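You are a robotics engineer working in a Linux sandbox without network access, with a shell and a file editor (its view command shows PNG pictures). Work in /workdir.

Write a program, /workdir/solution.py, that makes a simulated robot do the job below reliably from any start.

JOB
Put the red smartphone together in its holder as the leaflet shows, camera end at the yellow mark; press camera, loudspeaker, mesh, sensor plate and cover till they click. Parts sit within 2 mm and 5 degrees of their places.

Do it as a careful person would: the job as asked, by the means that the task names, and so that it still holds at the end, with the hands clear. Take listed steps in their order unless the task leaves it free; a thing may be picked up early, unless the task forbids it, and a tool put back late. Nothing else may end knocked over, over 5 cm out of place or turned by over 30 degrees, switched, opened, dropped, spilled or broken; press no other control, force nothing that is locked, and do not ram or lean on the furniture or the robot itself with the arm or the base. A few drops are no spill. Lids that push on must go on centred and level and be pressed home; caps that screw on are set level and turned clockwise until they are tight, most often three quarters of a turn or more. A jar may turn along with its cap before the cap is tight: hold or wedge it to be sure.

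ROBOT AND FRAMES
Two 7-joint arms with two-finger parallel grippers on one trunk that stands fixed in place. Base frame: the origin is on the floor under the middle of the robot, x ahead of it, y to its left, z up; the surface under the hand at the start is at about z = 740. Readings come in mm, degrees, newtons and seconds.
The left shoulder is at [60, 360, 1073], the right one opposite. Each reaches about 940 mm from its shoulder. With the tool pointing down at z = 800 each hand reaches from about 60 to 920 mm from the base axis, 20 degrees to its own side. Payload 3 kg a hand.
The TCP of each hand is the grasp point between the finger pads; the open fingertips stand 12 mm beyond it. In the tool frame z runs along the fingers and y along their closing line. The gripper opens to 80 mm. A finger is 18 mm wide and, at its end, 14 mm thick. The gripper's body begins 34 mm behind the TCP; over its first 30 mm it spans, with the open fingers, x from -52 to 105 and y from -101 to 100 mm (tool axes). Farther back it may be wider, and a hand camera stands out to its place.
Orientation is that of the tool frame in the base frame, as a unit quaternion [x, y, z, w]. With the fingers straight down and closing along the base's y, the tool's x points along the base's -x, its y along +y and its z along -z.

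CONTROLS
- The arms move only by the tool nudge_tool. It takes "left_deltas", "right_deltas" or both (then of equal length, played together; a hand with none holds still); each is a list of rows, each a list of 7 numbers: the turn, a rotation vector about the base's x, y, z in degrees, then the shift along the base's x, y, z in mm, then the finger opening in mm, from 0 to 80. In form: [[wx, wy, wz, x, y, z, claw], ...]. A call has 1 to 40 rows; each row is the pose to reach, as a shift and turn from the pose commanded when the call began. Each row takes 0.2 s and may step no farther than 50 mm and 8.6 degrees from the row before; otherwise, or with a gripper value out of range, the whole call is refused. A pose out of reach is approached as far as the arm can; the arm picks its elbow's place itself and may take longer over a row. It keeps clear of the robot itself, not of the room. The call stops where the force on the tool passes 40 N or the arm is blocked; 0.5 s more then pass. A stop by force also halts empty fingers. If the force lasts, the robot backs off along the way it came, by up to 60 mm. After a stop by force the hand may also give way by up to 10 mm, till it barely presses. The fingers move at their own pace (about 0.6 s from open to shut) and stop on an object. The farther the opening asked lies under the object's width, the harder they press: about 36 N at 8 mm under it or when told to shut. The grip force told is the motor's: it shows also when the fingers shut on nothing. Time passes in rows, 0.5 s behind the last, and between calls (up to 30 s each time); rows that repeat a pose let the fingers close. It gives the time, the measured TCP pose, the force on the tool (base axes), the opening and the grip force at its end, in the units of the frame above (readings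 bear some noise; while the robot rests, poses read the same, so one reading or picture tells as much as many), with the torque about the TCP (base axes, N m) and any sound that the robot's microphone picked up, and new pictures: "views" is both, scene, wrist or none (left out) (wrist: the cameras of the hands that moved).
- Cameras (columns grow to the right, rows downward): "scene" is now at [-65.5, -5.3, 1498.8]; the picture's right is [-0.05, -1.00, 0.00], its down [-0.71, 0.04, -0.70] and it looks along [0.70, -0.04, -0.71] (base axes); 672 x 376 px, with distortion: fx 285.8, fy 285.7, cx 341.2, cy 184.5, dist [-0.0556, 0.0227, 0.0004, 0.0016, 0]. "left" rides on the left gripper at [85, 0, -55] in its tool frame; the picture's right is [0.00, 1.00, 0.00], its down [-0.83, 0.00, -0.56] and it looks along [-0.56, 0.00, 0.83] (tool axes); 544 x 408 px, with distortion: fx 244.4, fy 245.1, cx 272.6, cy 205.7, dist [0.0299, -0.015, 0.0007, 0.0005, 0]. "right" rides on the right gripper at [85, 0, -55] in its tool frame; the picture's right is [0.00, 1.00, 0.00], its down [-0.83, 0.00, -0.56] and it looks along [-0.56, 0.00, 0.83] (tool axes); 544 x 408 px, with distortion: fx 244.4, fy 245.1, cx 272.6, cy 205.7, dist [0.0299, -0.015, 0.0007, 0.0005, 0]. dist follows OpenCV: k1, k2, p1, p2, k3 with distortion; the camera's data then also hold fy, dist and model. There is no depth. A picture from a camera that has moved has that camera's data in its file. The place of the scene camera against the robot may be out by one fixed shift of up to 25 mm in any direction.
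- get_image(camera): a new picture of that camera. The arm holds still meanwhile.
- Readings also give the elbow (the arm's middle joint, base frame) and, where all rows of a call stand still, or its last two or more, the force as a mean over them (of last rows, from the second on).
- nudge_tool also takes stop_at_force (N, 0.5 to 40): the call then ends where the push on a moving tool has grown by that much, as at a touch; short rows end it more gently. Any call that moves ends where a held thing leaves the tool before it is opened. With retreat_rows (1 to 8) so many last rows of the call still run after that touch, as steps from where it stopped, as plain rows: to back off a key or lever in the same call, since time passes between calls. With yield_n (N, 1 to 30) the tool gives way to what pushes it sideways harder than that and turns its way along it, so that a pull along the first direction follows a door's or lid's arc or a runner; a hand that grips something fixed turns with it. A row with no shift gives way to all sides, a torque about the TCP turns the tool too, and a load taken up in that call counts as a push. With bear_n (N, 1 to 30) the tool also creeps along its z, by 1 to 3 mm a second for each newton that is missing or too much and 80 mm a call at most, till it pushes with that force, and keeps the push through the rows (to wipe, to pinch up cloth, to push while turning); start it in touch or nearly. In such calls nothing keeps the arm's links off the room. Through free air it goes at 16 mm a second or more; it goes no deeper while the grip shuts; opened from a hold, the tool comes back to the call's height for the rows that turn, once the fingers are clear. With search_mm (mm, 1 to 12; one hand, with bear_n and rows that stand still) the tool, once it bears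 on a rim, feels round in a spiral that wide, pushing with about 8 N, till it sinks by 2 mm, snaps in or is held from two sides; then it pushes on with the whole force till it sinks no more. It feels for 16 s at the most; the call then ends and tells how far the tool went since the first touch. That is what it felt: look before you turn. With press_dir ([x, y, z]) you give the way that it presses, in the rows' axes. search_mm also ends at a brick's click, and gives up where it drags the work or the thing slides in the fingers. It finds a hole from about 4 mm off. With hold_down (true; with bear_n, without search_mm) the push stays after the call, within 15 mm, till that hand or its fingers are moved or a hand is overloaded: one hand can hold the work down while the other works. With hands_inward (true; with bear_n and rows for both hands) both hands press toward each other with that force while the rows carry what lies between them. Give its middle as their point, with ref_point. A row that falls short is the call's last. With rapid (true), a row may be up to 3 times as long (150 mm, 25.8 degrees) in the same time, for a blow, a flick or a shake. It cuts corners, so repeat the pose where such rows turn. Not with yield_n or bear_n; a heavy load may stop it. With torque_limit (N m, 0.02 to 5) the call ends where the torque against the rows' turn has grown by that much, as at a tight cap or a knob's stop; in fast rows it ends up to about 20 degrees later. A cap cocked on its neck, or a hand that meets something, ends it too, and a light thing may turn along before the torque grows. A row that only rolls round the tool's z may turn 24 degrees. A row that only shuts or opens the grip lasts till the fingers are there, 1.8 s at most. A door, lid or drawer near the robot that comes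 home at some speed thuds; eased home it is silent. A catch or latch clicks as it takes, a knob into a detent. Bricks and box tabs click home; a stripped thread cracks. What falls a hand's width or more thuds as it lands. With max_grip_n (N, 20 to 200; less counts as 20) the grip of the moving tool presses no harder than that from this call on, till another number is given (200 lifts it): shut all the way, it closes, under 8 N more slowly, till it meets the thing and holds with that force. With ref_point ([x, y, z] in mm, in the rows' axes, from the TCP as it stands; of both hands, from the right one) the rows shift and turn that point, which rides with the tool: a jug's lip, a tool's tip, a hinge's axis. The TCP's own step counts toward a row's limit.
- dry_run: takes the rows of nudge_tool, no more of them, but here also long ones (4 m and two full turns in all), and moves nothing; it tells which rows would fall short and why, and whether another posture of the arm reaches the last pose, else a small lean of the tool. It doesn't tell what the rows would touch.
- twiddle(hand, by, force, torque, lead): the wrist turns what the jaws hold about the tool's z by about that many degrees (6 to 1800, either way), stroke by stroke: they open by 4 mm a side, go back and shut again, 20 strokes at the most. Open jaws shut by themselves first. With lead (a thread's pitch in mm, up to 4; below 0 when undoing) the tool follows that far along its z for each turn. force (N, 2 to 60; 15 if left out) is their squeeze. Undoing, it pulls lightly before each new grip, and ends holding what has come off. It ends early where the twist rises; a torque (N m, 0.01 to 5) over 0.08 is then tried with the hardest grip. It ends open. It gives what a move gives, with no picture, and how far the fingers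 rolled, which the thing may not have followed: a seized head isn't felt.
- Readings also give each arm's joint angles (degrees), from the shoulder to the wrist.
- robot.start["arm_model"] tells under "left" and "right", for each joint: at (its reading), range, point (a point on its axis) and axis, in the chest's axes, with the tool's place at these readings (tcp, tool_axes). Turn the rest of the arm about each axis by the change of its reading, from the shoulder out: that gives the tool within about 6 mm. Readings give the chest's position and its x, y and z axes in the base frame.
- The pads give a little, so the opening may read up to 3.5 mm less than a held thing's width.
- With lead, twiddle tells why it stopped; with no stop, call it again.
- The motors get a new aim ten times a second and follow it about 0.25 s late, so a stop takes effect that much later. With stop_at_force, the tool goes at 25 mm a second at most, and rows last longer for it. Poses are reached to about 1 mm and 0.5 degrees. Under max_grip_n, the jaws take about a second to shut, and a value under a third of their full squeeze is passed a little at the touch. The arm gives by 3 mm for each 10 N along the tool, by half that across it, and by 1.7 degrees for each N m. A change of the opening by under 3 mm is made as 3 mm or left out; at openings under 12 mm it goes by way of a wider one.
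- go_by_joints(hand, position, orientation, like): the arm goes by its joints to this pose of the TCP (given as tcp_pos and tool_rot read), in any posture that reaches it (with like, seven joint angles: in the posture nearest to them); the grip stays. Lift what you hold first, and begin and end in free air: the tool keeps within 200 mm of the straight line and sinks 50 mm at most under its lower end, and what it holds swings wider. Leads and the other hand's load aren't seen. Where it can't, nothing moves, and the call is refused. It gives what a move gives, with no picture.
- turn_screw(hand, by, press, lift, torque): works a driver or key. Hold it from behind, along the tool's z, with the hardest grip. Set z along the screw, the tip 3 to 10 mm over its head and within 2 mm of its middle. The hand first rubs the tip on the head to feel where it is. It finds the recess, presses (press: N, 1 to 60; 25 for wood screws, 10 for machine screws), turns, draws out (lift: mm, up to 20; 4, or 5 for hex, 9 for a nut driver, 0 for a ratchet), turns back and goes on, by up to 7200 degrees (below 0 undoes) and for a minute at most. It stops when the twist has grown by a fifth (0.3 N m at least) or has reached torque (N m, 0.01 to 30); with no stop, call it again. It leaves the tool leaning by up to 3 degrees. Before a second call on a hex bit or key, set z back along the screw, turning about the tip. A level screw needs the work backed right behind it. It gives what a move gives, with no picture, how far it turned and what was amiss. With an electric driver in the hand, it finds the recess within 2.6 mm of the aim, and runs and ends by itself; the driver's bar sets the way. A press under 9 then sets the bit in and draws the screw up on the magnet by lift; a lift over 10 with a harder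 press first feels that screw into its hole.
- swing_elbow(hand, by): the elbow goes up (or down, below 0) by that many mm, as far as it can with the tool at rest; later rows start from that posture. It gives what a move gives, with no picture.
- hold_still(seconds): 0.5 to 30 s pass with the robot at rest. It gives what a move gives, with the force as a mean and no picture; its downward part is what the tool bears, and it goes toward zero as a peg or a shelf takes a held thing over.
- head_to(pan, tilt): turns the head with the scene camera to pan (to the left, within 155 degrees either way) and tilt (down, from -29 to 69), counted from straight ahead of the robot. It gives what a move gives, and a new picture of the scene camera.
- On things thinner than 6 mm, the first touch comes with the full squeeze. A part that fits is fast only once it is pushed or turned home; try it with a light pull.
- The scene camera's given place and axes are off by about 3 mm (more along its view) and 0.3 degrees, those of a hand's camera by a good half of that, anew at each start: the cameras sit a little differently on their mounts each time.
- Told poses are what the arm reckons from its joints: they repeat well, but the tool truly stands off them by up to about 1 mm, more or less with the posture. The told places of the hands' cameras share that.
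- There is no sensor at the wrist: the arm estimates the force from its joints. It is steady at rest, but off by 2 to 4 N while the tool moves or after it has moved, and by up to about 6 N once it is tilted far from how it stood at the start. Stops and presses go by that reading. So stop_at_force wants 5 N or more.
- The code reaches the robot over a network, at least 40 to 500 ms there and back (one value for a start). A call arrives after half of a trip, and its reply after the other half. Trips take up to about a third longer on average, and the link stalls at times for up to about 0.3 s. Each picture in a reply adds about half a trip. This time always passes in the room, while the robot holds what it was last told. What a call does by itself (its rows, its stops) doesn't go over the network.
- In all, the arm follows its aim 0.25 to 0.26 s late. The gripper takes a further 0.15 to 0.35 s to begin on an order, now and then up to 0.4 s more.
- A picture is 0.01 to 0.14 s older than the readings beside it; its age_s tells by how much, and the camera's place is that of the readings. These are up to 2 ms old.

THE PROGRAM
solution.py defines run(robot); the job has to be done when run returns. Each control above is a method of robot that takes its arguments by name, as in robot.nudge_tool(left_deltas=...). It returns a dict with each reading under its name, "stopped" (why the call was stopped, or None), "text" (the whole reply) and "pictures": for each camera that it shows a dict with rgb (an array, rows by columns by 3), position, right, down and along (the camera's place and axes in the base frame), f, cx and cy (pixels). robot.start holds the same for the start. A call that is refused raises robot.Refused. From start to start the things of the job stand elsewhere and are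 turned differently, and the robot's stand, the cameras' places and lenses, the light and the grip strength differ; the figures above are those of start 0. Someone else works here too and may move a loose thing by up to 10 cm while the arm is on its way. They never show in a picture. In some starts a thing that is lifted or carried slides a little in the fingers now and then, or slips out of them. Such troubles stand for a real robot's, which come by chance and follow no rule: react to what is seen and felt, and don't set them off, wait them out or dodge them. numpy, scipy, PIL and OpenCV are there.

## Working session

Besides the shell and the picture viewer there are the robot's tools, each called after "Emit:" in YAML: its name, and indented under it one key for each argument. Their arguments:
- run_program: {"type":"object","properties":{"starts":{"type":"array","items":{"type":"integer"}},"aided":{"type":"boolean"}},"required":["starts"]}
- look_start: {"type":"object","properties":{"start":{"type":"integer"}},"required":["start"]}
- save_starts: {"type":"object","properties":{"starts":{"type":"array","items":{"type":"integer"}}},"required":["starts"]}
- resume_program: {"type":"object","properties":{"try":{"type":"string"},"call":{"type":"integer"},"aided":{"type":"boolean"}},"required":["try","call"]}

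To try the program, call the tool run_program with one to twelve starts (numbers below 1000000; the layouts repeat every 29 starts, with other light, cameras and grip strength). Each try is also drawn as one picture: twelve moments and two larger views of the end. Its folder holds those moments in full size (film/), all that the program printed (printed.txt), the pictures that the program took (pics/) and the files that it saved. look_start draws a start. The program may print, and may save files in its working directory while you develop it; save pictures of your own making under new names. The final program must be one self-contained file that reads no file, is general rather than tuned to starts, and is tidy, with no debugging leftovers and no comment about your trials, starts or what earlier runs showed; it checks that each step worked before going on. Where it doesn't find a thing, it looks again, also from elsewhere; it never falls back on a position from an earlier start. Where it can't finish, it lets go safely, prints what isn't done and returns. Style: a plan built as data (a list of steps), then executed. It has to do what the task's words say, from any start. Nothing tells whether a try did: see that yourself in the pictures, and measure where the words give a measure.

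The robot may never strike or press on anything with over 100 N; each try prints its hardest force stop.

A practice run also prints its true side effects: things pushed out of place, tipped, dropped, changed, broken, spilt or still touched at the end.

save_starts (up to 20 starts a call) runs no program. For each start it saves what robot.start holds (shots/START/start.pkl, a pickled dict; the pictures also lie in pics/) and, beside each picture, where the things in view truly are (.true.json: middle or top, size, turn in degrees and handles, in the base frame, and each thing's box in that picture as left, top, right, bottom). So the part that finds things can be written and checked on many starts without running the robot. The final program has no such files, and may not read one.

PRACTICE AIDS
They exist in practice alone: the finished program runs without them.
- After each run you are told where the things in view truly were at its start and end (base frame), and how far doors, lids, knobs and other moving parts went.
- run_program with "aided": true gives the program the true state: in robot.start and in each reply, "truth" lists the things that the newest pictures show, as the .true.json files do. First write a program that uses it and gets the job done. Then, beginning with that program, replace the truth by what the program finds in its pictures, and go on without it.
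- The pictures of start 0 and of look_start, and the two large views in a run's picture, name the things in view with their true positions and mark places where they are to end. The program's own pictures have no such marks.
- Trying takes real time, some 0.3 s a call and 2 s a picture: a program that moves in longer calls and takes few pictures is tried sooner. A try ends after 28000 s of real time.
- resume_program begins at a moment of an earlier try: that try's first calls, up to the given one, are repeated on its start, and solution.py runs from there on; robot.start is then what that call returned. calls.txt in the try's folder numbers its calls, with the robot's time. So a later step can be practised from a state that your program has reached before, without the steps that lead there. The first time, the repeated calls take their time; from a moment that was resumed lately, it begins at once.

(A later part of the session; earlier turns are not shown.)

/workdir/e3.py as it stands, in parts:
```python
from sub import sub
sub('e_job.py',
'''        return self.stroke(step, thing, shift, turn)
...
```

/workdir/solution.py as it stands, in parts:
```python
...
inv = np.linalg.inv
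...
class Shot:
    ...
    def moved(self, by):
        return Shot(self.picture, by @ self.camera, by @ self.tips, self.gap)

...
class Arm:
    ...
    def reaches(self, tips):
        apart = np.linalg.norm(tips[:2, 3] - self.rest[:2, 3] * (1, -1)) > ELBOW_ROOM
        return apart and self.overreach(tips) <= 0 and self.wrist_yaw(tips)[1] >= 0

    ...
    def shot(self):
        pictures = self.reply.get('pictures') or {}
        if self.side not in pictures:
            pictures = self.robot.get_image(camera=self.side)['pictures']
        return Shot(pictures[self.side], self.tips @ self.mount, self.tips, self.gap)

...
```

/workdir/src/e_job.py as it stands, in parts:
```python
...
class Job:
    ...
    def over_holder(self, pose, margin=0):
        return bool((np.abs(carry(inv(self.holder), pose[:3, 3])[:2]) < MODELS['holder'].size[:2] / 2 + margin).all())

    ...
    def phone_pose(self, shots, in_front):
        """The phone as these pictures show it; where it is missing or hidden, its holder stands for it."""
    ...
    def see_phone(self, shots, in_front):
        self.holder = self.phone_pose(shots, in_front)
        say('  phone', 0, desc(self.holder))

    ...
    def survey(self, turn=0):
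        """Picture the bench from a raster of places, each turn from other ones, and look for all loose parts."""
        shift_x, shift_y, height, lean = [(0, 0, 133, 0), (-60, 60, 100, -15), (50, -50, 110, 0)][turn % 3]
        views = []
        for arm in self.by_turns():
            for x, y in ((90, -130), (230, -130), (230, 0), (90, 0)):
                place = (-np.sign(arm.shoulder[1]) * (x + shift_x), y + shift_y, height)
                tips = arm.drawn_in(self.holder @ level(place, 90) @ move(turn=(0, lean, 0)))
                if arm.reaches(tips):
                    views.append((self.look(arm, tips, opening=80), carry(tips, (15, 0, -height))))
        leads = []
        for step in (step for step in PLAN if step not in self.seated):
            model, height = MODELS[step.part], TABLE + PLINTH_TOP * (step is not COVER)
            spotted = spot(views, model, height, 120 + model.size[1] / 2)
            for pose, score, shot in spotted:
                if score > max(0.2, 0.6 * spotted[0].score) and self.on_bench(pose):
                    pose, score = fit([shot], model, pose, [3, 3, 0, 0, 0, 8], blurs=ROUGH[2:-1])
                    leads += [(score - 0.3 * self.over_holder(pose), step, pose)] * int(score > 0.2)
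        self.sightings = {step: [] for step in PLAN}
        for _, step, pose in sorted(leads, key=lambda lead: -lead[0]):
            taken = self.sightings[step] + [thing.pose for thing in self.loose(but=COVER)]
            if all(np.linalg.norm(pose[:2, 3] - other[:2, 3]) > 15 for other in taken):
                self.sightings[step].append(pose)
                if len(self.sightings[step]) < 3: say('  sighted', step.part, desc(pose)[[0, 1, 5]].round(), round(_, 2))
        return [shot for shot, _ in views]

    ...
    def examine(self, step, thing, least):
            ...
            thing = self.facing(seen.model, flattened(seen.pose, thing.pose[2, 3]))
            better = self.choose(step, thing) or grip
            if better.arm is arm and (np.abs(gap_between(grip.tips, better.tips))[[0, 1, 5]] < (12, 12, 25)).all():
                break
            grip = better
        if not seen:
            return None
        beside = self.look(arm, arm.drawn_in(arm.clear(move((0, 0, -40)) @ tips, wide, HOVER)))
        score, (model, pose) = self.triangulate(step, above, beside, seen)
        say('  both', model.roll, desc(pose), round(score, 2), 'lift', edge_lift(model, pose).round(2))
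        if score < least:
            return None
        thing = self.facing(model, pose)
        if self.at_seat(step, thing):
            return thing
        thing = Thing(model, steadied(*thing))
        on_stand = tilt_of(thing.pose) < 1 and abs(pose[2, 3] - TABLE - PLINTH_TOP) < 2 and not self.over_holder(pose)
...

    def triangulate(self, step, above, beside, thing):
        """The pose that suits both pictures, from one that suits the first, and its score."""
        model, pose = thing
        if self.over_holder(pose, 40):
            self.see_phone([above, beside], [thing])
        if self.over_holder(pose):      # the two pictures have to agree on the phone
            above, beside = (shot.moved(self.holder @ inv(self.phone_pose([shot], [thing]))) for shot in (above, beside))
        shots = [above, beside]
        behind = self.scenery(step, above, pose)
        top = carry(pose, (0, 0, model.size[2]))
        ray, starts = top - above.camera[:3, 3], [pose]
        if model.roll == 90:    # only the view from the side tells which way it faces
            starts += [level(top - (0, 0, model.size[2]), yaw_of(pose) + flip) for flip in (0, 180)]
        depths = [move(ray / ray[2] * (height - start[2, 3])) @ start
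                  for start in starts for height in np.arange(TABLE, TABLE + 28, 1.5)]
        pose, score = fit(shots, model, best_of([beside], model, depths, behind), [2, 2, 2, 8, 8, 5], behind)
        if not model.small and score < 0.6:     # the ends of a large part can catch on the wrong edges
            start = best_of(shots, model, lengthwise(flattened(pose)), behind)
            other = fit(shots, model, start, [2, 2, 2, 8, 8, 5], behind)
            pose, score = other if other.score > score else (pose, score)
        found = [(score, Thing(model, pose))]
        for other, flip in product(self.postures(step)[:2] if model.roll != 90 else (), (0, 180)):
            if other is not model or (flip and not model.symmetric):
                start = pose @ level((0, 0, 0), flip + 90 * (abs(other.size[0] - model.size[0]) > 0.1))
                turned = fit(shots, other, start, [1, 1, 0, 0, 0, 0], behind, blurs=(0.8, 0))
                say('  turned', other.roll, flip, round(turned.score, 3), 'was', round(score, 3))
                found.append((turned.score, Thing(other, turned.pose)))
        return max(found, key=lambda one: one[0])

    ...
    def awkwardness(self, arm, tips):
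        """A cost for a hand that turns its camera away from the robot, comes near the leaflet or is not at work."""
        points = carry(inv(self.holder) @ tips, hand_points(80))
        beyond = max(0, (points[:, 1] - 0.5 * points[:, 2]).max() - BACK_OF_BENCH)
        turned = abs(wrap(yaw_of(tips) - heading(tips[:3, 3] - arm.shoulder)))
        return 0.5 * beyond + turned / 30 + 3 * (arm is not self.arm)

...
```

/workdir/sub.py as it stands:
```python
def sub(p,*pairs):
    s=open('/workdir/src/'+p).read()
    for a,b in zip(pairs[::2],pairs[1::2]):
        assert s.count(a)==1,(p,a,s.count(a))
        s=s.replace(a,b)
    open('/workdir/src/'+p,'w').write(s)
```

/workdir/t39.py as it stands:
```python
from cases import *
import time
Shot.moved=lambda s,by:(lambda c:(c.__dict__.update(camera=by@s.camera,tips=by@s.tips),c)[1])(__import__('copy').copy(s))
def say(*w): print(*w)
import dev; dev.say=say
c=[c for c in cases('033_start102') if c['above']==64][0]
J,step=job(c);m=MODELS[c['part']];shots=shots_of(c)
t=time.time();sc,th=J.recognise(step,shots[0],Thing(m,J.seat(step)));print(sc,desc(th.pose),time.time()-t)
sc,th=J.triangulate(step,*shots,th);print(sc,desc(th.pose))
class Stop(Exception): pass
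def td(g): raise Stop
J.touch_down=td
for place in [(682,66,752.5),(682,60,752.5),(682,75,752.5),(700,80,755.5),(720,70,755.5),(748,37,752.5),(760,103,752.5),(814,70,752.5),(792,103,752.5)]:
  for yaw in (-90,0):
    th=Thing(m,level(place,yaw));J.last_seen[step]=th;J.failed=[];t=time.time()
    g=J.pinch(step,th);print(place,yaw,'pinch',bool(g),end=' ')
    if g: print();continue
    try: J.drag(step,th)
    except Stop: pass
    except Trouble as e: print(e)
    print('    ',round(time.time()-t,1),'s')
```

```bash
cd /workdir && cat > e4.py <<'E'
from sub import sub
sub('e_job.py',
'''        model, pose = thing
        if self.over_holder(pose, 40):
            self.see_phone([above, beside], [thing])
        if self.over_holder(pose):      # the two pictures have to agree on the phone
            above, beside = (shot.moved(self.holder @ inv(self.phone_pose([shot], [thing]))) for shot in (above, beside))
        shots = [above, beside]
''','''        model, pose = thing
        if self.over_holder(pose, 40):
            self.see_phone(shots, [thing])
        if self.over_holder(pose):      # the two pictures have to agree on the phone
            shots = [shot.moved(self.holder @ inv(self.phone_pose([shot], [thing]))) for shot in shots]
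        above, beside = shots
''',
'def triangulate(self, step, above, beside, thing):','def triangulate(self, step, shots, thing):',
'self.triangulate(step, above, beside, seen)','self.triangulate(step, [above, beside], seen)',
'''                if arm.reaches(tips):
                    yield Grip''','''                if arm.reaches(tips) and self.awkwardness(arm, tips) < 20:
                    yield Grip''')
E
python e4.py; sed -i 's/J.triangulate(step,\*shots,th)/J.triangulate(step,shots,th)/' t39.py; python t39.py | grep -v "pinch True"; python fin.py; cp solution.py old/final_v2.py
```

```text
  spot 0 [694.55  57.53 759.28   5.4    3.77 -89.04] 0.59
  spot 0 [694.52  59.87 759.42   5.7    3.2  -89.36] 0.84
0.8372875086627756 [694.52  59.87 759.42   5.7    3.2  -89.36] 0.18809819221496582
  phone 0 [748.02  69.91 752.4    0.     0.   -89.97]
0.7887115354108988 [694.54  60.09 759.97   6.27   4.22 -89.38]
(682, 66, 752.5) -90 pinch False   stroke left [-12.94  -1.25   0.  ] [ -4.     7.62   7.4    0.    30.   -89.97]
     1.8 s
(682, 60, 752.5) -90 pinch False the fingers cannot get at it
     10.1 s
(682, 75, 752.5) -90 pinch False   stroke left [-12.92  -1.42   0.  ] [  4.     7.62   7.4    0.    30.   -89.97]
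     1.7 s
(700, 80, 755.5) -90 pinch False   stroke right [-58.12  -6.64   0.  ] [  -8.5    -0.      5.28    0.    -15.   -179.97]
     6.3 s
(814, 70, 752.5) -90 pinch False   stroke left [ 9.95 -8.37  0.  ] [-0.    8.71  4.22  0.   -8.   90.03]
     1.5 s
(792, 103, 752.5) 0 pinch False the fingers cannot get at it
     4.9 s
1507 lines
```

Emit:
run_program:
  starts: [116,117,118,119,120,121,122,123,124,125,126,127]

```text
start 116: the program ran to its end; ended at 554 s after 230 calls; force stops 0; side effects: none; picture: runs/036_start116/film.png
truly, at the start (base frame, mm): compact phone frame middle [814.0, 185.0, 752.0], turned -95.0 degrees; earpiece middle [643.0, -254.0, 752.0], turned -87.0 degrees; vibration motor middle [593.0, -254.0, 752.0], turned -93.0 degrees; charging port board middle [695.0, -254.0, 752.0], turned -93.0 degrees; small main board middle [801.0, -255.0, 752.0], turned -88.0 degrees; compact battery middle [785.0, -173.0, 753.0], turned -92.0 degrees; twin camera middle [711.0, -172.0, 753.0], turned -94.0 degrees; loudspeaker middle [655.0, -172.0, 752.0], turned -87.0 degrees; slotted speaker mesh middle [599.0, -172.0, 751.0], turned -90.0 degrees; fingerprint sensor plate middle [747.0, -255.0, 750.0], turned -92.0 degrees; compact back cover middle [630.0, 78.0, 745.0], turned 35.0 degrees; new small screen middle [640.0, -370.0, 752.0], turned -90.0 degrees; parts mat middle [695.0, -214.0, 745.0], turned -90.0 degrees; parts mat middle [809.0, 141.0, 745.0], turned -97.0 degrees; parts mat middle [728.0, -370.0, 745.0], turned -90.0 degrees; keypad middle [712.0, -505.0, 762.0], turned -90.0 degrees
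truly, at the end (base frame, mm): compact phone frame middle [748.0, -30.0, 754.0], turned -90.0 degrees; compact battery middle [737.0, -31.0, 758.0], turned -90.0 degrees; compact back cover middle [748.0, -30.0, 759.0], turned -90.0 degrees; new small screen middle [640.0, -370.0, 752.0], turned -90.0 degrees; keypad middle [712.0, -505.0, 762.0], turned -90.0 degrees; parts mat middle [728.0, -370.0, 745.0], turned -90.0 degrees; front cover middle [738.0, -505.0, 760.0], turned -90.0 degrees; cracked small screen middle [764.0, -505.0, 760.0], turned -90.0 degrees; parts mat middle [695.0, -214.0, 745.0], turned -90.0 degrees; red scrap tray middle [738.0, -635.0, 751.0], turned -90.0 degrees
frame: in its place
camera: in its place
earpiece: in its place
motor: in its place
loudspeaker: in its place
mesh: in its place
port board: in its place
main board: in its place
sensor plate: in its place
battery: in its place
cover: in its place

start 117: the program ran to its end; ended at 571 s after 241 calls; force stops 0; side effects: none; picture: runs/036_start117/film.png
truly, at the start (base frame, mm): compact phone frame middle [730.0, 190.0, 752.0], turned -88.0 degrees; earpiece middle [688.0, -234.0, 752.0], turned -90.0 degrees; vibration motor middle [638.0, -232.0, 752.0], turned -96.0 degrees; charging port board middle [740.0, -237.0, 752.0], turned -96.0 degrees; small main board middle [846.0, -241.0, 752.0], turned -91.0 degrees; compact battery middle [834.0, -159.0, 753.0], turned -95.0 degrees; twin camera middle [760.0, -156.0, 753.0], turned -97.0 degrees; loudspeaker middle [704.0, -153.0, 752.0], turned -90.0 degrees; slotted speaker mesh middle [648.0, -151.0, 751.0], turned -93.0 degrees; fingerprint sensor plate middle [792.0, -239.0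, 750.0], turned -95.0 degrees; compact back cover middle [703.0, 75.0, 747.0], turned 84.0 degrees; parts mat middle [731.0, 146.0, 745.0], turned -90.0 degrees; new small screen middle [640.0, -370.0, 752.0], turned -90.0 degrees; parts mat middle [742.0, -197.0, 745.0], turned -93.0 degrees; parts mat middle [728.0, -370.0, 745.0], turned -90.0 degrees
truly, at the end (base frame, mm): compact phone frame middle [748.0, -30.0, 754.0], turned -90.0 degrees; small main board middle [780.0, -31.0, 757.0], turned -89.0 degrees; compact battery middle [738.0, -31.0, 758.0], turned -90.0 degrees; twin camera middle [800.0, -17.0, 759.0], turned -90.0 degrees; compact back cover middle [748.0, -30.0, 759.0], turned -90.0 degrees; new small screen middle [640.0, -370.0, 752.0], turned -90.0 degrees; keypad middle [712.0, -505.0, 762.0], turned -90.0 degrees; front cover middle [738.0, -505.0, 760.0], turned -90.0 degrees; parts mat middle [728.0, -370.0, 745.0], turned -90.0 degrees; cracked small screen middle [764.0, -505.0, 760.0], turned -90.0 degrees; red scrap tray middle [738.0, -635.0, 751.0], turned -90.0 degrees; parts mat middle [742.0, -197.0, 745.0], turned -93.0 degrees; parts mat middle [731.0, 146.0, 745.0], turned -90.0 degrees
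frame: the left arm stopped in row 4 (left hand): the held thing left the tool; trying again
frame: in its place
camera: in its place
earpiece: in its place
motor: in its place
loudspeaker: in its place
mesh: in its place
port board: in its place
main board: in its place
sensor plate: in its place
battery: in its place
cover: in its place

start 118: the program ran to its end; ended at 587 s after 255 calls; force stops 0; side effects: none; picture: runs/036_start118/film.png
truly, at the start (base frame, mm): compact phone frame middle [715.0, 166.0, 752.0], turned -83.0 degrees; earpiece middle [680.0, -224.0, 752.0], turned -85.0 degrees; vibration motor middle [630.0, -226.0, 752.0], turned -91.0 degrees; charging port board middle [732.0, -222.0, 752.0], turned -91.0 degrees; small main board middle [838.0, -217.0, 752.0], turned -86.0 degrees; compact battery middle [819.0, -136.0, 753.0], turned -90.0 degrees; twin camera middle [745.0, -139.0, 753.0], turned -92.0 degrees; loudspeaker middle [689.0, -141.0, 752.0], turned -85.0 degrees; slotted speaker mesh middle [633.0, -144.0, 751.0], turned -88.0 degrees; fingerprint sensor plate middle [784.0, -219.0, 750.0], turned -90.0 degrees; compact back cover middle [873.0, 94.0, 745.0], turned 12.0 degrees; parts mat middle [718.0, 123.0, 745.0], turned -85.0 degrees
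truly, at the end (base frame, mm): compact phone frame middle [748.0, -30.0, 754.0], turned -90.0 degrees; compact back cover middle [748.0, -30.0, 759.0], turned -90.0 degrees; new small screen middle [640.0, -370.0, 752.0], turned -90.0 degrees; keypad middle [712.0, -505.0, 762.0], turned -90.0 degrees; front cover middle [738.0, -505.0, 760.0], turned -90.0 degrees; parts mat middle [728.0, -370.0, 745.0], turned -90.0 degrees; cracked small screen middle [764.0, -505.0, 760.0], turned -90.0 degrees; red scrap tray middle [738.0, -635.0, 751.0], turned -90.0 degrees; parts mat middle [731.0, -182.0, 745.0], turned -88.0 degrees
frame: in its place
camera: in its place
earpiece: in its place
motor: in its place
loudspeaker: in its place
mesh: in its place
port board: in its place
main board: in its place
sensor plate: in its place
battery: in its place
cover: in its place

start 119: the program ran to its end; ended at 873 s after 336 calls; force stops 0; side effects: none; picture: runs/036_start119/film.png
truly, at the start (base frame, mm): compact phone frame middle [664.0, 277.0, 752.0], turned -89.0 degrees; earpiece middle [612.0, -148.0, 752.0], turned -87.0 degrees; vibration motor middle [562.0, -147.0, 752.0], turned -93.0 degrees; charging port board middle [664.0, -148.0, 752.0], turned -93.0 degrees; small main board middle [770.0, -149.0, 752.0], turned -88.0 degrees; compact battery middle [755.0, -67.0, 753.0], turned -92.0 degrees; twin camera middle [681.0, -66.0, 753.0], turned -94.0 degrees; loudspeaker middle [625.0, -66.0, 752.0], turned -87.0 degrees; slotted speaker mesh middle [569.0, -65.0, 751.0], turned -90.0 degrees; fingerprint sensor plate middle [716.0, -149.0, 750.0], turned -92.0 degrees; compact back cover middle [598.0, 49.0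, 745.0], turned 88.0 degrees; new small screen middle [640.0, -270.0, 752.0], turned -90.0 degrees; parts mat middle [663.0, 233.0, 745.0], turned -91.0 degrees; parts mat middle [728.0, -270.0, 745.0], turned -90.0 degrees; parts mat middle [664.0, -108.0, 745.0], turned -90.0 degrees; keypad middle [712.0, -405.0, 762.0], turned -90.0 degrees
truly, at the end (base frame, mm): compact phone frame middle [748.0, 70.0, 754.0], turned -90.0 degrees; compact back cover middle [748.0, 70.0, 759.0], turned -90.0 degrees; keypad middle [712.0, -405.0, 762.0], turned -90.0 degrees; new small screen middle [640.0, -270.0, 752.0], turned -90.0 degrees; front cover middle [738.0, -405.0, 760.0], turned -90.0 degrees; cracked small screen middle [764.0, -405.0, 760.0], turned -90.0 degrees; red scrap tray middle [738.0, -535.0, 751.0], turned -90.0 degrees; parts mat middle [663.0, 233.0, 745.0], turned -91.0 degrees; parts mat middle [728.0, -270.0, 745.0], turned -90.0 degrees; parts mat middle [664.0, -108.0, 745.0], turned -91.0 degrees
frame: the left arm stopped in row 7 (left hand): the held thing left the tool; trying again
frame: in its place
camera: in its place
earpiece: in its place
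motor: in its place
loudspeaker: in its place
mesh: in its place
port board: in its place
main board: in its place
sensor plate: in its place
battery: the right arm stopped in row 7 (right hand): the held thing left the tool; trying again
battery: there is no place to lay it down; trying again
battery: there is no place to lay it down; trying again
battery: the left arm stopped in row 8 (left hand): the held thing left the tool; trying again
battery: in its place
cover: in its place

start 120: the program ran to its end; ended at 629 s after 244 calls; force stops 0; side effects: none; picture: runs/036_start120/film.png
truly, at the start (base frame, mm): compact phone frame middle [666.0, 167.0, 752.0], turned -78.0 degrees; earpiece middle [682.0, -244.0, 752.0], turned -81.0 degrees; vibration motor middle [633.0, -249.0, 752.0], turned -87.0 degrees; charging port board middle [734.0, -238.0, 752.0], turned -87.0 degrees; small main board middle [839.0, -226.0, 752.0], turned -82.0 degrees; compact battery middle [814.0, -146.0, 753.0], turned -86.0 degrees; twin camera middle [741.0, -155.0, 753.0], turned -88.0 degrees; loudspeaker middle [685.0, -161.0, 752.0], turned -81.0 degrees; slotted speaker mesh middle [629.0, -167.0, 751.0], turned -84.0 degrees; fingerprint sensor plate middle [786.0, -232.0, 750.0], turned -86.0 degrees; compact back cover middle [700.0, 66.0, 748.0], turned 82.0 degrees; new small screen middle [640.0, -370.0, 752.0], turned -90.0 degrees; parts mat middle [728.0, -370.0, 745.0], turned -90.0 degrees; parts mat middle [730.0, -198.0, 745.0], turned -84.0 degrees; parts mat middle [673.0, 124.0, 745.0], turned -80.0 degrees; keypad middle [712.0, -505.0, 762.0], turned -90.0 degrees
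truly, at the end (base frame, mm): compact phone frame middle [748.0, -30.0, 754.0], turned -90.0 degrees; earpiece middle [800.0, -37.0, 758.0], turned -89.0 degrees; vibration motor middle [800.0, -50.0, 758.0], turned -90.0 degrees; charging port board middle [698.0, -16.0, 757.0], turned -90.0 degrees; small main board middle [779.0, -30.0, 757.0], turned -90.0 degrees; compact battery middle [738.0, -30.0, 758.0], turned -90.0 degrees; twin camera middle [800.0, -16.0, 759.0], turned -90.0 degrees; loudspeaker middle [698.0, -43.0, 758.0], turned -91.0 degrees; slotted speaker mesh middle [694.0, -43.0, 761.0], turned -92.0 degrees; fingerprint sensor plate middle [779.0, -30.0, 760.0], turned -90.0 degrees; compact back cover middle [748.0, -30.0, 759.0], turned -90.0 degrees; new small screen middle [640.0, -370.0, 752.0], turned -90.0 degrees; keypad middle [712.0, -505.0, 762.0], turned -90.0 degrees; front cover middle [738.0, -505.0, 760.0], turned -90.0 degrees; parts mat middle [728.0, -370.0, 745.0], turned -90.0 degrees; cracked small screen middle [764.0, -505.0, 760.0], turned -90.0 degrees
frame: in its place
camera: in its place
earpiece: in its place
motor: in its place
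loudspeaker: in its place
mesh: in its place
port board: in its place
main board: in its place
sensor plate: in its place
battery: in its place
cover: in its place

start 121: the program ran to its end; ended at 723 s after 261 calls; force stops 0; side effects: none; picture: runs/036_start121/film.png
truly, at the start (base frame, mm): compact phone frame middle [705.0, 225.0, 752.0], turned -102.0 degrees; earpiece middle [654.0, -187.0, 752.0], turned -91.0 degrees; vibration motor middle [604.0, -184.0, 752.0], turned -97.0 degrees; charging port board middle [706.0, -190.0, 752.0], turned -97.0 degrees; small main board middle [811.0, -197.0, 752.0], turned -92.0 degrees; compact battery middle [801.0, -114.0, 753.0], turned -96.0 degrees; twin camera middle [727.0, -109.0, 753.0], turned -98.0 degrees; loudspeaker middle [671.0, -106.0, 752.0], turned -91.0 degrees; slotted speaker mesh middle [615.0, -102.0, 751.0], turned -94.0 degrees; fingerprint sensor plate middle [758.0, -193.0, 750.0], turned -96.0 degrees; compact back cover middle [616.0, 129.0, 747.0], turned -174.0 degrees; parts mat middle [694.0, 182.0, 745.0], turned -104.0 degrees; new small screen middle [640.0, -320.0, 752.0], turned -90.0 degrees; parts mat middle [728.0, -320.0, 745.0], turned -90.0 degrees; keypad middle [712.0, -455.0, 762.0], turned -90.0 degrees; front cover middle [738.0, -455.0, 760.0], turned -90.0 degrees
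truly, at the end (base frame, mm): compact phone frame middle [748.0, 20.0, 754.0], turned -90.0 degrees; earpiece middle [800.0, 14.0, 758.0], turned -90.0 degrees; vibration motor middle [800.0, 0.0, 758.0], turned -89.0 degrees; charging port board middle [698.0, 34.0, 757.0], turned -90.0 degrees; compact battery middle [737.0, 21.0, 758.0], turned -90.0 degrees; twin camera middle [800.0, 34.0, 759.0], turned -90.0 degrees; loudspeaker middle [698.0, 7.0, 758.0], turned -90.0 degrees; slotted speaker mesh middle [694.0, 7.0, 761.0], turned -90.0 degrees; fingerprint sensor plate middle [779.0, 21.0, 760.0], turned -90.0 degrees; compact back cover middle [748.0, 20.0, 759.0], turned -90.0 degrees; new small screen middle [640.0, -320.0, 752.0], turned -90.0 degrees; keypad middle [712.0, -455.0, 762.0], turned -90.0 degrees; front cover middle [738.0, -455.0, 760.0], turned -90.0 degrees; cracked small screen middle [764.0, -455.0, 760.0], turned -90.0 degrees; parts mat middle [728.0, -320.0, 745.0], turned -90.0 degrees; red scrap tray middle [738.0, -585.0, 751.0], turned -90.0 degrees
frame: in its place
camera: in its place
earpiece: in its place
motor: in its place
loudspeaker: in its place
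mesh: in its place
port board: in its place
main board: in its place
sensor plate: in its place
battery: in its place
cover: in its place

start 122: the program ran to its end; ended at 556 s after 243 calls; force stops 0; side effects: none; picture: runs/036_start122/film.png
truly, at the start (base frame, mm): compact phone frame middle [733.0, 167.0, 752.0], turned -87.0 degrees; earpiece middle [691.0, -241.0, 752.0], turned -87.0 degrees; vibration motor middle [641.0, -241.0, 752.0], turned -93.0 degrees; charging port board middle [743.0, -241.0, 752.0], turned -93.0 degrees; small main board middle [849.0, -241.0, 752.0], turned -88.0 degrees; compact battery middle [833.0, -159.0, 753.0], turned -92.0 degrees; twin camera middle [759.0, -159.0, 753.0], turned -94.0 degrees; loudspeaker middle [703.0, -159.0, 752.0], turned -87.0 degrees; slotted speaker mesh middle [647.0, -159.0, 751.0], turned -90.0 degrees; fingerprint sensor plate middle [795.0, -241.0, 750.0], turned -92.0 degrees; compact back cover middle [586.0, 29.0, 745.0], turned 160.0 degrees; new small screen middle [640.0, -370.0, 752.0], turned -90.0 degrees; parts mat middle [734.0, 123.0, 745.0], turned -89.0 degrees; parts mat middle [728.0, -370.0, 745.0], turned -90.0 degrees; keypad middle [712.0, -505.0, 762.0], turned -90.0 degrees; front cover middle [738.0, -505.0, 760.0], turned -90.0 degrees
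truly, at the end (base frame, mm): compact phone frame middle [748.0, -30.0, 754.0], turned -90.0 degrees; small main board middle [779.0, -30.0, 757.0], turned -90.0 degrees; compact battery middle [738.0, -30.0, 758.0], turned -90.0 degrees; twin camera middle [800.0, -16.0, 759.0], turned -91.0 degrees; compact back cover middle [748.0, -30.0, 759.0], turned -90.0 degrees; new small screen middle [640.0, -370.0, 752.0], turned -90.0 degrees; keypad middle [712.0, -505.0, 762.0], turned -90.0 degrees; front cover middle [738.0, -505.0, 760.0], turned -90.0 degrees; parts mat middle [728.0, -370.0, 745.0], turned -90.0 degrees; cracked small screen middle [764.0, -505.0, 760.0], turned -90.0 degrees; red scrap tray middle [738.0, -635.0, 751.0], turned -90.0 degrees; parts mat middle [743.0, -201.0, 745.0], turned -90.0 degrees
frame: in its place
camera: in its place
earpiece: in its place
motor: in its place
loudspeaker: in its place
mesh: in its place
port board: the right arm stopped in row 6 (right hand): the held thing left the tool; trying again
port board: in its place
main board: in its place
sensor plate: in its place
battery: in its place
cover: in its place

start 123: the program ran to its end; ended at 537 s after 243 calls; force stops 0; side effects: none; picture: runs/036_start123/film.png
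truly, at the start (base frame, mm): compact phone frame middle [733.0, 173.0, 752.0], turned -84.0 degrees; earpiece middle [683.0, -241.0, 752.0], turned -79.0 degrees; vibration motor middle [633.0, -248.0, 752.0], turned -85.0 degrees; charging port board middle [734.0, -234.0, 752.0], turned -85.0 degrees; small main board middle [839.0, -220.0, 752.0], turned -80.0 degrees; compact battery middle [812.0, -141.0, 753.0], turned -84.0 degrees; twin camera middle [739.0, -151.0, 753.0], turned -86.0 degrees; loudspeaker middle [684.0, -158.0, 752.0], turned -79.0 degrees; slotted speaker mesh middle [628.0, -166.0, 751.0], turned -82.0 degrees; fingerprint sensor plate middle [786.0, -227.0, 750.0], turned -84.0 degrees; compact back cover middle [619.0, 57.0, 747.0], turned 126.0 degrees; parts mat middle [736.0, 129.0, 745.0], turned -86.0 degrees; new small screen middle [640.0, -370.0, 752.0], turned -90.0 degrees; parts mat middle [728.0, -370.0, 745.0], turned -90.0 degrees; parts mat middle [729.0, -195.0, 745.0], turned -82.0 degrees; keypad middle [712.0, -505.0, 762.0], turned -90.0 degrees
truly, at the end (base frame, mm): compact phone frame middle [748.0, -30.0, 754.0], turned -90.0 degrees; small main board middle [779.0, -31.0, 757.0], turned -90.0 degrees; compact battery middle [738.0, -31.0, 758.0], turned -90.0 degrees; twin camera middle [800.0, -17.0, 759.0], turned -91.0 degrees; compact back cover middle [748.0, -30.0, 759.0], turned -90.0 degrees; new small screen middle [640.0, -370.0, 752.0], turned -90.0 degrees; keypad middle [712.0, -505.0, 762.0], turned -90.0 degrees; parts mat middle [728.0, -370.0, 745.0], turned -90.0 degrees; front cover middle [738.0, -505.0, 760.0], turned -90.0 degrees; cracked small screen middle [764.0, -505.0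, 760.0], turned -90.0 degrees; red scrap tray middle [738.0, -635.0, 751.0], turned -90.0 degrees; parts mat middle [729.0, -195.0, 745.0], turned -82.0 degrees
frame: in its place
camera: in its place
earpiece: in its place
motor: in its place
loudspeaker: in its place
mesh: in its place
port board: in its place
main board: in its place
sensor plate: in its place
battery: in its place
cover: in its place

start 124: the program ran to its end; ended at 621 s after 230 calls; force stops 0; side effects: none; picture: runs/036_start124/film.png
truly, at the start (base frame, mm): compact phone frame middle [733.0, 240.0, 752.0], turned -88.0 degrees; earpiece middle [668.0, -203.0, 752.0], turned -85.0 degrees; vibration motor middle [618.0, -204.0, 752.0], turned -91.0 degrees; charging port board middle [720.0, -201.0, 752.0], turned -91.0 degrees; small main board middle [825.0, -198.0, 752.0], turned -86.0 degrees; compact battery middle [807.0, -117.0, 753.0], turned -90.0 degrees; twin camera middle [733.0, -119.0, 753.0], turned -92.0 degrees; loudspeaker middle [677.0, -120.0, 752.0], turned -85.0 degrees; slotted speaker mesh middle [621.0, -122.0, 751.0], turned -88.0 degrees; fingerprint sensor plate middle [771.0, -200.0, 750.0], turned -90.0 degrees; compact back cover middle [590.0, 79.0, 745.0], turned 15.0 degrees; parts mat middle [733.0, 196.0, 745.0], turned -90.0 degrees; new small screen middle [640.0, -320.0, 752.0], turned -90.0 degrees; parts mat middle [728.0, -320.0, 745.0], turned -90.0 degrees; keypad middle [712.0, -455.0, 762.0], turned -90.0 degrees; front cover middle [738.0, -455.0, 760.0], turned -90.0 degrees
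truly, at the end (base frame, mm): compact phone frame middle [748.0, 20.0, 754.0], turned -90.0 degrees; earpiece middle [800.0, 13.0, 758.0], turned -90.0 degrees; vibration motor middle [799.0, 0.0, 758.0], turned -90.0 degrees; compact battery middle [738.0, 21.0, 758.0], turned -90.0 degrees; twin camera middle [800.0, 34.0, 759.0], turned -92.0 degrees; fingerprint sensor plate middle [779.0, 20.0, 760.0], turned -90.0 degrees; compact back cover middle [748.0, 20.0, 759.0], turned -90.0 degrees; new small screen middle [640.0, -320.0, 752.0], turned -90.0 degrees; keypad middle [712.0, -455.0, 762.0], turned -90.0 degrees; front cover middle [738.0, -455.0, 760.0], turned -90.0 degrees; cracked small screen middle [764.0, -455.0, 760.0], turned -90.0 degrees; parts mat middle [728.0, -320.0, 745.0], turned -90.0 degrees; red scrap tray middle [738.0, -585.0, 751.0], turned -90.0 degrees; parts mat middle [733.0, 196.0, 745.0], turned -90.0 degrees; parts mat middle [718.0, -161.0, 745.0], turned -88.0 degrees
frame: in its place
camera: in its place
earpiece: in its place
motor: in its place
loudspeaker: in its place
mesh: in its place
port board: in its place
main board: in its place
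sensor plate: in its place
battery: in its place
cover: in its place

start 125: the program ran to its end; ended at 530 s after 233 calls; force stops 0; side effects: none; picture: runs/036_start125/film.png
truly, at the start (base frame, mm): compact phone frame middle [645.0, 177.0, 752.0], turned -77.0 degrees; earpiece middle [682.0, -240.0, 752.0], turned -78.0 degrees; vibration motor middle [632.0, -248.0, 752.0], turned -84.0 degrees; charging port board middle [733.0, -232.0, 752.0], turned -84.0 degrees; small main board middle [838.0, -214.0, 752.0], turned -79.0 degrees; compact battery middle [808.0, -136.0, 753.0], turned -83.0 degrees; twin camera middle [735.0, -148.0, 753.0], turned -85.0 degrees; loudspeaker middle [680.0, -157.0, 752.0], turned -78.0 degrees; slotted speaker mesh middle [625.0, -166.0, 751.0], turned -81.0 degrees; fingerprint sensor plate middle [784.0, -223.0, 750.0], turned -83.0 degrees; compact back cover middle [661.0, 88.0, 748.0], turned -82.0 degrees; new small screen middle [640.0, -370.0, 752.0], turned -90.0 degrees; parts mat middle [653.0, 134.0, 745.0], turned -79.0 degrees; parts mat middle [728.0, -370.0, 745.0], turned -90.0 degrees; parts mat middle [726.0, -192.0, 745.0], turned -81.0 degrees; keypad middle [712.0, -505.0, 762.0], turned -90.0 degrees
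truly, at the end (base frame, mm): compact phone frame middle [748.0, -30.0, 754.0], turned -90.0 degrees; small main board middle [780.0, -29.0, 757.0], turned -90.0 degrees; compact battery middle [738.0, -29.0, 758.0], turned -90.0 degrees; twin camera middle [800.0, -16.0, 759.0], turned -90.0 degrees; compact back cover middle [748.0, -30.0, 759.0], turned -90.0 degrees; new small screen middle [640.0, -370.0, 752.0], turned -90.0 degrees; keypad middle [712.0, -505.0, 762.0], turned -90.0 degrees; parts mat middle [728.0, -370.0, 745.0], turned -90.0 degrees; front cover middle [738.0, -505.0, 760.0], turned -90.0 degrees; cracked small screen middle [764.0, -505.0, 760.0], turned -90.0 degrees; red scrap tray middle [738.0, -635.0, 751.0], turned -90.0 degrees; parts mat middle [653.0, 134.0, 745.0], turned -79.0 degrees; parts mat middle [726.0, -192.0, 745.0], turned -81.0 degrees
frame: in its place
camera: in its place
earpiece: in its place
motor: in its place
loudspeaker: in its place
mesh: in its place
port board: in its place
main board: in its place
sensor plate: in its place
battery: in its place
cover: in its place

start 126: the program ran to its end; ended at 571 s after 228 calls; force stops 0; side effects: none; picture: runs/036_start126/film.png
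truly, at the start (base frame, mm): compact phone frame middle [722.0, 174.0, 752.0], turned -84.0 degrees; earpiece middle [641.0, -240.0, 752.0], turned -77.0 degrees; vibration motor middle [592.0, -249.0, 752.0], turned -83.0 degrees; charging port board middle [692.0, -231.0, 752.0], turned -83.0 degrees; small main board middle [796.0, -212.0, 752.0], turned -78.0 degrees; compact battery middle [766.0, -134.0, 753.0], turned -82.0 degrees; twin camera middle [693.0, -147.0, 753.0], turned -84.0 degrees; loudspeaker middle [638.0, -157.0, 752.0], turned -77.0 degrees; slotted speaker mesh middle [583.0, -168.0, 751.0], turned -80.0 degrees; fingerprint sensor plate middle [743.0, -221.0, 750.0], turned -82.0 degrees; compact back cover middle [829.0, 75.0, 747.0], turned -85.0 degrees; new small screen middle [640.0, -370.0, 752.0], turned -90.0 degrees; parts mat middle [728.0, -370.0, 745.0], turned -90.0 degrees; parts mat middle [685.0, -192.0, 745.0], turned -80.0 degrees; parts mat middle [725.0, 130.0, 745.0], turned -86.0 degrees; keypad middle [712.0, -505.0, 762.0], turned -90.0 degrees
truly, at the end (base frame, mm): compact phone frame middle [748.0, -30.0, 754.0], turned -90.0 degrees; compact back cover middle [748.0, -30.0, 759.0], turned -90.0 degrees; new small screen middle [640.0, -370.0, 752.0], turned -90.0 degrees; keypad middle [712.0, -505.0, 762.0], turned -90.0 degrees; parts mat middle [728.0, -370.0, 745.0], turned -90.0 degrees; front cover middle [738.0, -505.0, 760.0], turned -90.0 degrees; cracked small screen middle [764.0, -505.0, 760.0], turned -90.0 degrees; red scrap tray middle [738.0, -635.0, 751.0], turned -90.0 degrees; parts mat middle [685.0, -192.0, 745.0], turned -80.0 degrees
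frame: in its place
camera: in its place
earpiece: in its place
motor: in its place
loudspeaker: in its place
mesh: in its place
port board: in its place
main board: in its place
sensor plate: in its place
battery: in its place
cover: in its place

start 127: the program ran to its end; ended at 565 s after 231 calls; force stops 0; side effects: none; picture: runs/036_start127/film.png
truly, at the start (base frame, mm): compact phone frame middle [753.0, 190.0, 752.0], turned -87.0 degrees; earpiece middle [671.0, -213.0, 752.0], turned -92.0 degrees; vibration motor middle [621.0, -208.0, 752.0], turned -98.0 degrees; charging port board middle [723.0, -218.0, 752.0], turned -98.0 degrees; small main board middle [828.0, -228.0, 752.0], turned -93.0 degrees; compact battery middle [820.0, -145.0, 753.0], turned -97.0 degrees; twin camera middle [746.0, -138.0, 753.0], turned -99.0 degrees; loudspeaker middle [690.0, -133.0, 752.0], turned -92.0 degrees; slotted speaker mesh middle [635.0, -127.0, 751.0], turned -95.0 degrees; fingerprint sensor plate middle [774.0, -223.0, 750.0], turned -97.0 degrees; compact back cover middle [884.0, 60.0, 746.0], turned 81.0 degrees; parts mat middle [753.0, 146.0, 745.0], turned -89.0 degrees; new small screen middle [640.0, -370.0, 752.0], turned -90.0 degrees; parts mat middle [728.0, -370.0, 745.0], turned -90.0 degrees; keypad middle [712.0, -505.0, 762.0], turned -90.0 degrees
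truly, at the end (base frame, mm): compact phone frame middle [748.0, -30.0, 754.0], turned -90.0 degrees; compact back cover middle [748.0, -30.0, 759.0], turned -90.0 degrees; new small screen middle [640.0, -370.0, 752.0], turned -90.0 degrees; keypad middle [712.0, -505.0, 762.0], turned -90.0 degrees; parts mat middle [728.0, -370.0, 745.0], turned -90.0 degrees; front cover middle [738.0, -505.0, 760.0], turned -90.0 degrees; cracked small screen middle [764.0, -505.0, 760.0], turned -90.0 degrees; red scrap tray middle [738.0, -635.0, 751.0], turned -90.0 degrees; parts mat middle [726.0, -178.0, 745.0], turned -95.0 degrees
frame: in its place
camera: in its place
earpiece: in its place
motor: in its place
loudspeaker: in its place
mesh: in its place
port board: in its place
main board: in its place
sensor plate: in its place
battery: in its place
cover: in its place
```

```bash
cd /workdir && python chk.py 036 && ls runs | tail -15 && cmp solution.py old/final_v2.py && echo same
```

```text
offsets mm/deg: ['camera', 'earpiece', 'motor', 'loudspeaker', 'mesh', 'port board', 'sensor plate', 'battery']
036_start116 6 0.5/0 0.5/0 0.7/0 0.5/1 0.4/1 0.5/1 0.3/0 0.3/0
036_start117 6 0.5/0 0.2/0 0.7/1 0.1/0 0.1/0 0.3/1 0.1/1 0.2/0
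036_start118 6 0.3/1 0.2/0 0.3/2 0.6/0 0.1/0 0.1/0 0.5/1 0.1/0
036_start119 6 1.1/9 0.0/0 0.6/2 0.2/1 0.1/0 0.2/0 0.2/0 0.1/0
036_start120 6 0.4/0 0.3/2 1.0/0 0.3/0 0.1/2 0.3/1 0.2/0 0.0/0
036_start121 6 0.3/0 0.5/0 0.4/3 0.3/0 0.1/0 0.2/0 0.3/1 0.1/0
036_start122 6 0.6/1 0.4/1 0.5/1 0.5/1 0.3/0 0.3/1 0.2/0 0.5/0
036_start123 6 0.4/1 0.2/0 0.3/2 0.4/0 0.2/0 0.1/1 0.1/1 0.1/0
036_start124 6 0.4/1 1.2/0 0.4/1 0.1/2 0.2/0 0.2/1 0.4/1 0.1/0
036_start125 6 0.5/0 0.2/0 0.1/0 0.2/0 0.2/0 0.4/0 0.7/1 0.2/0
036_start126 6 0.4/0 0.3/0 0.3/1 0.5/0 0.1/2 0.2/1 0.2/1 0.0/0
036_start127 6 0.5/0 0.2/0 0.2/3 0.5/1 0.2/0 0.3/1 0.4/0 0.2/0
035_start108
035_start112
035_start115
036_start116
036_start117
036_start118
036_start119
036_start120
036_start121
036_start122
036_start123
036_start124
036_start125
036_start126
036_start127
same
```

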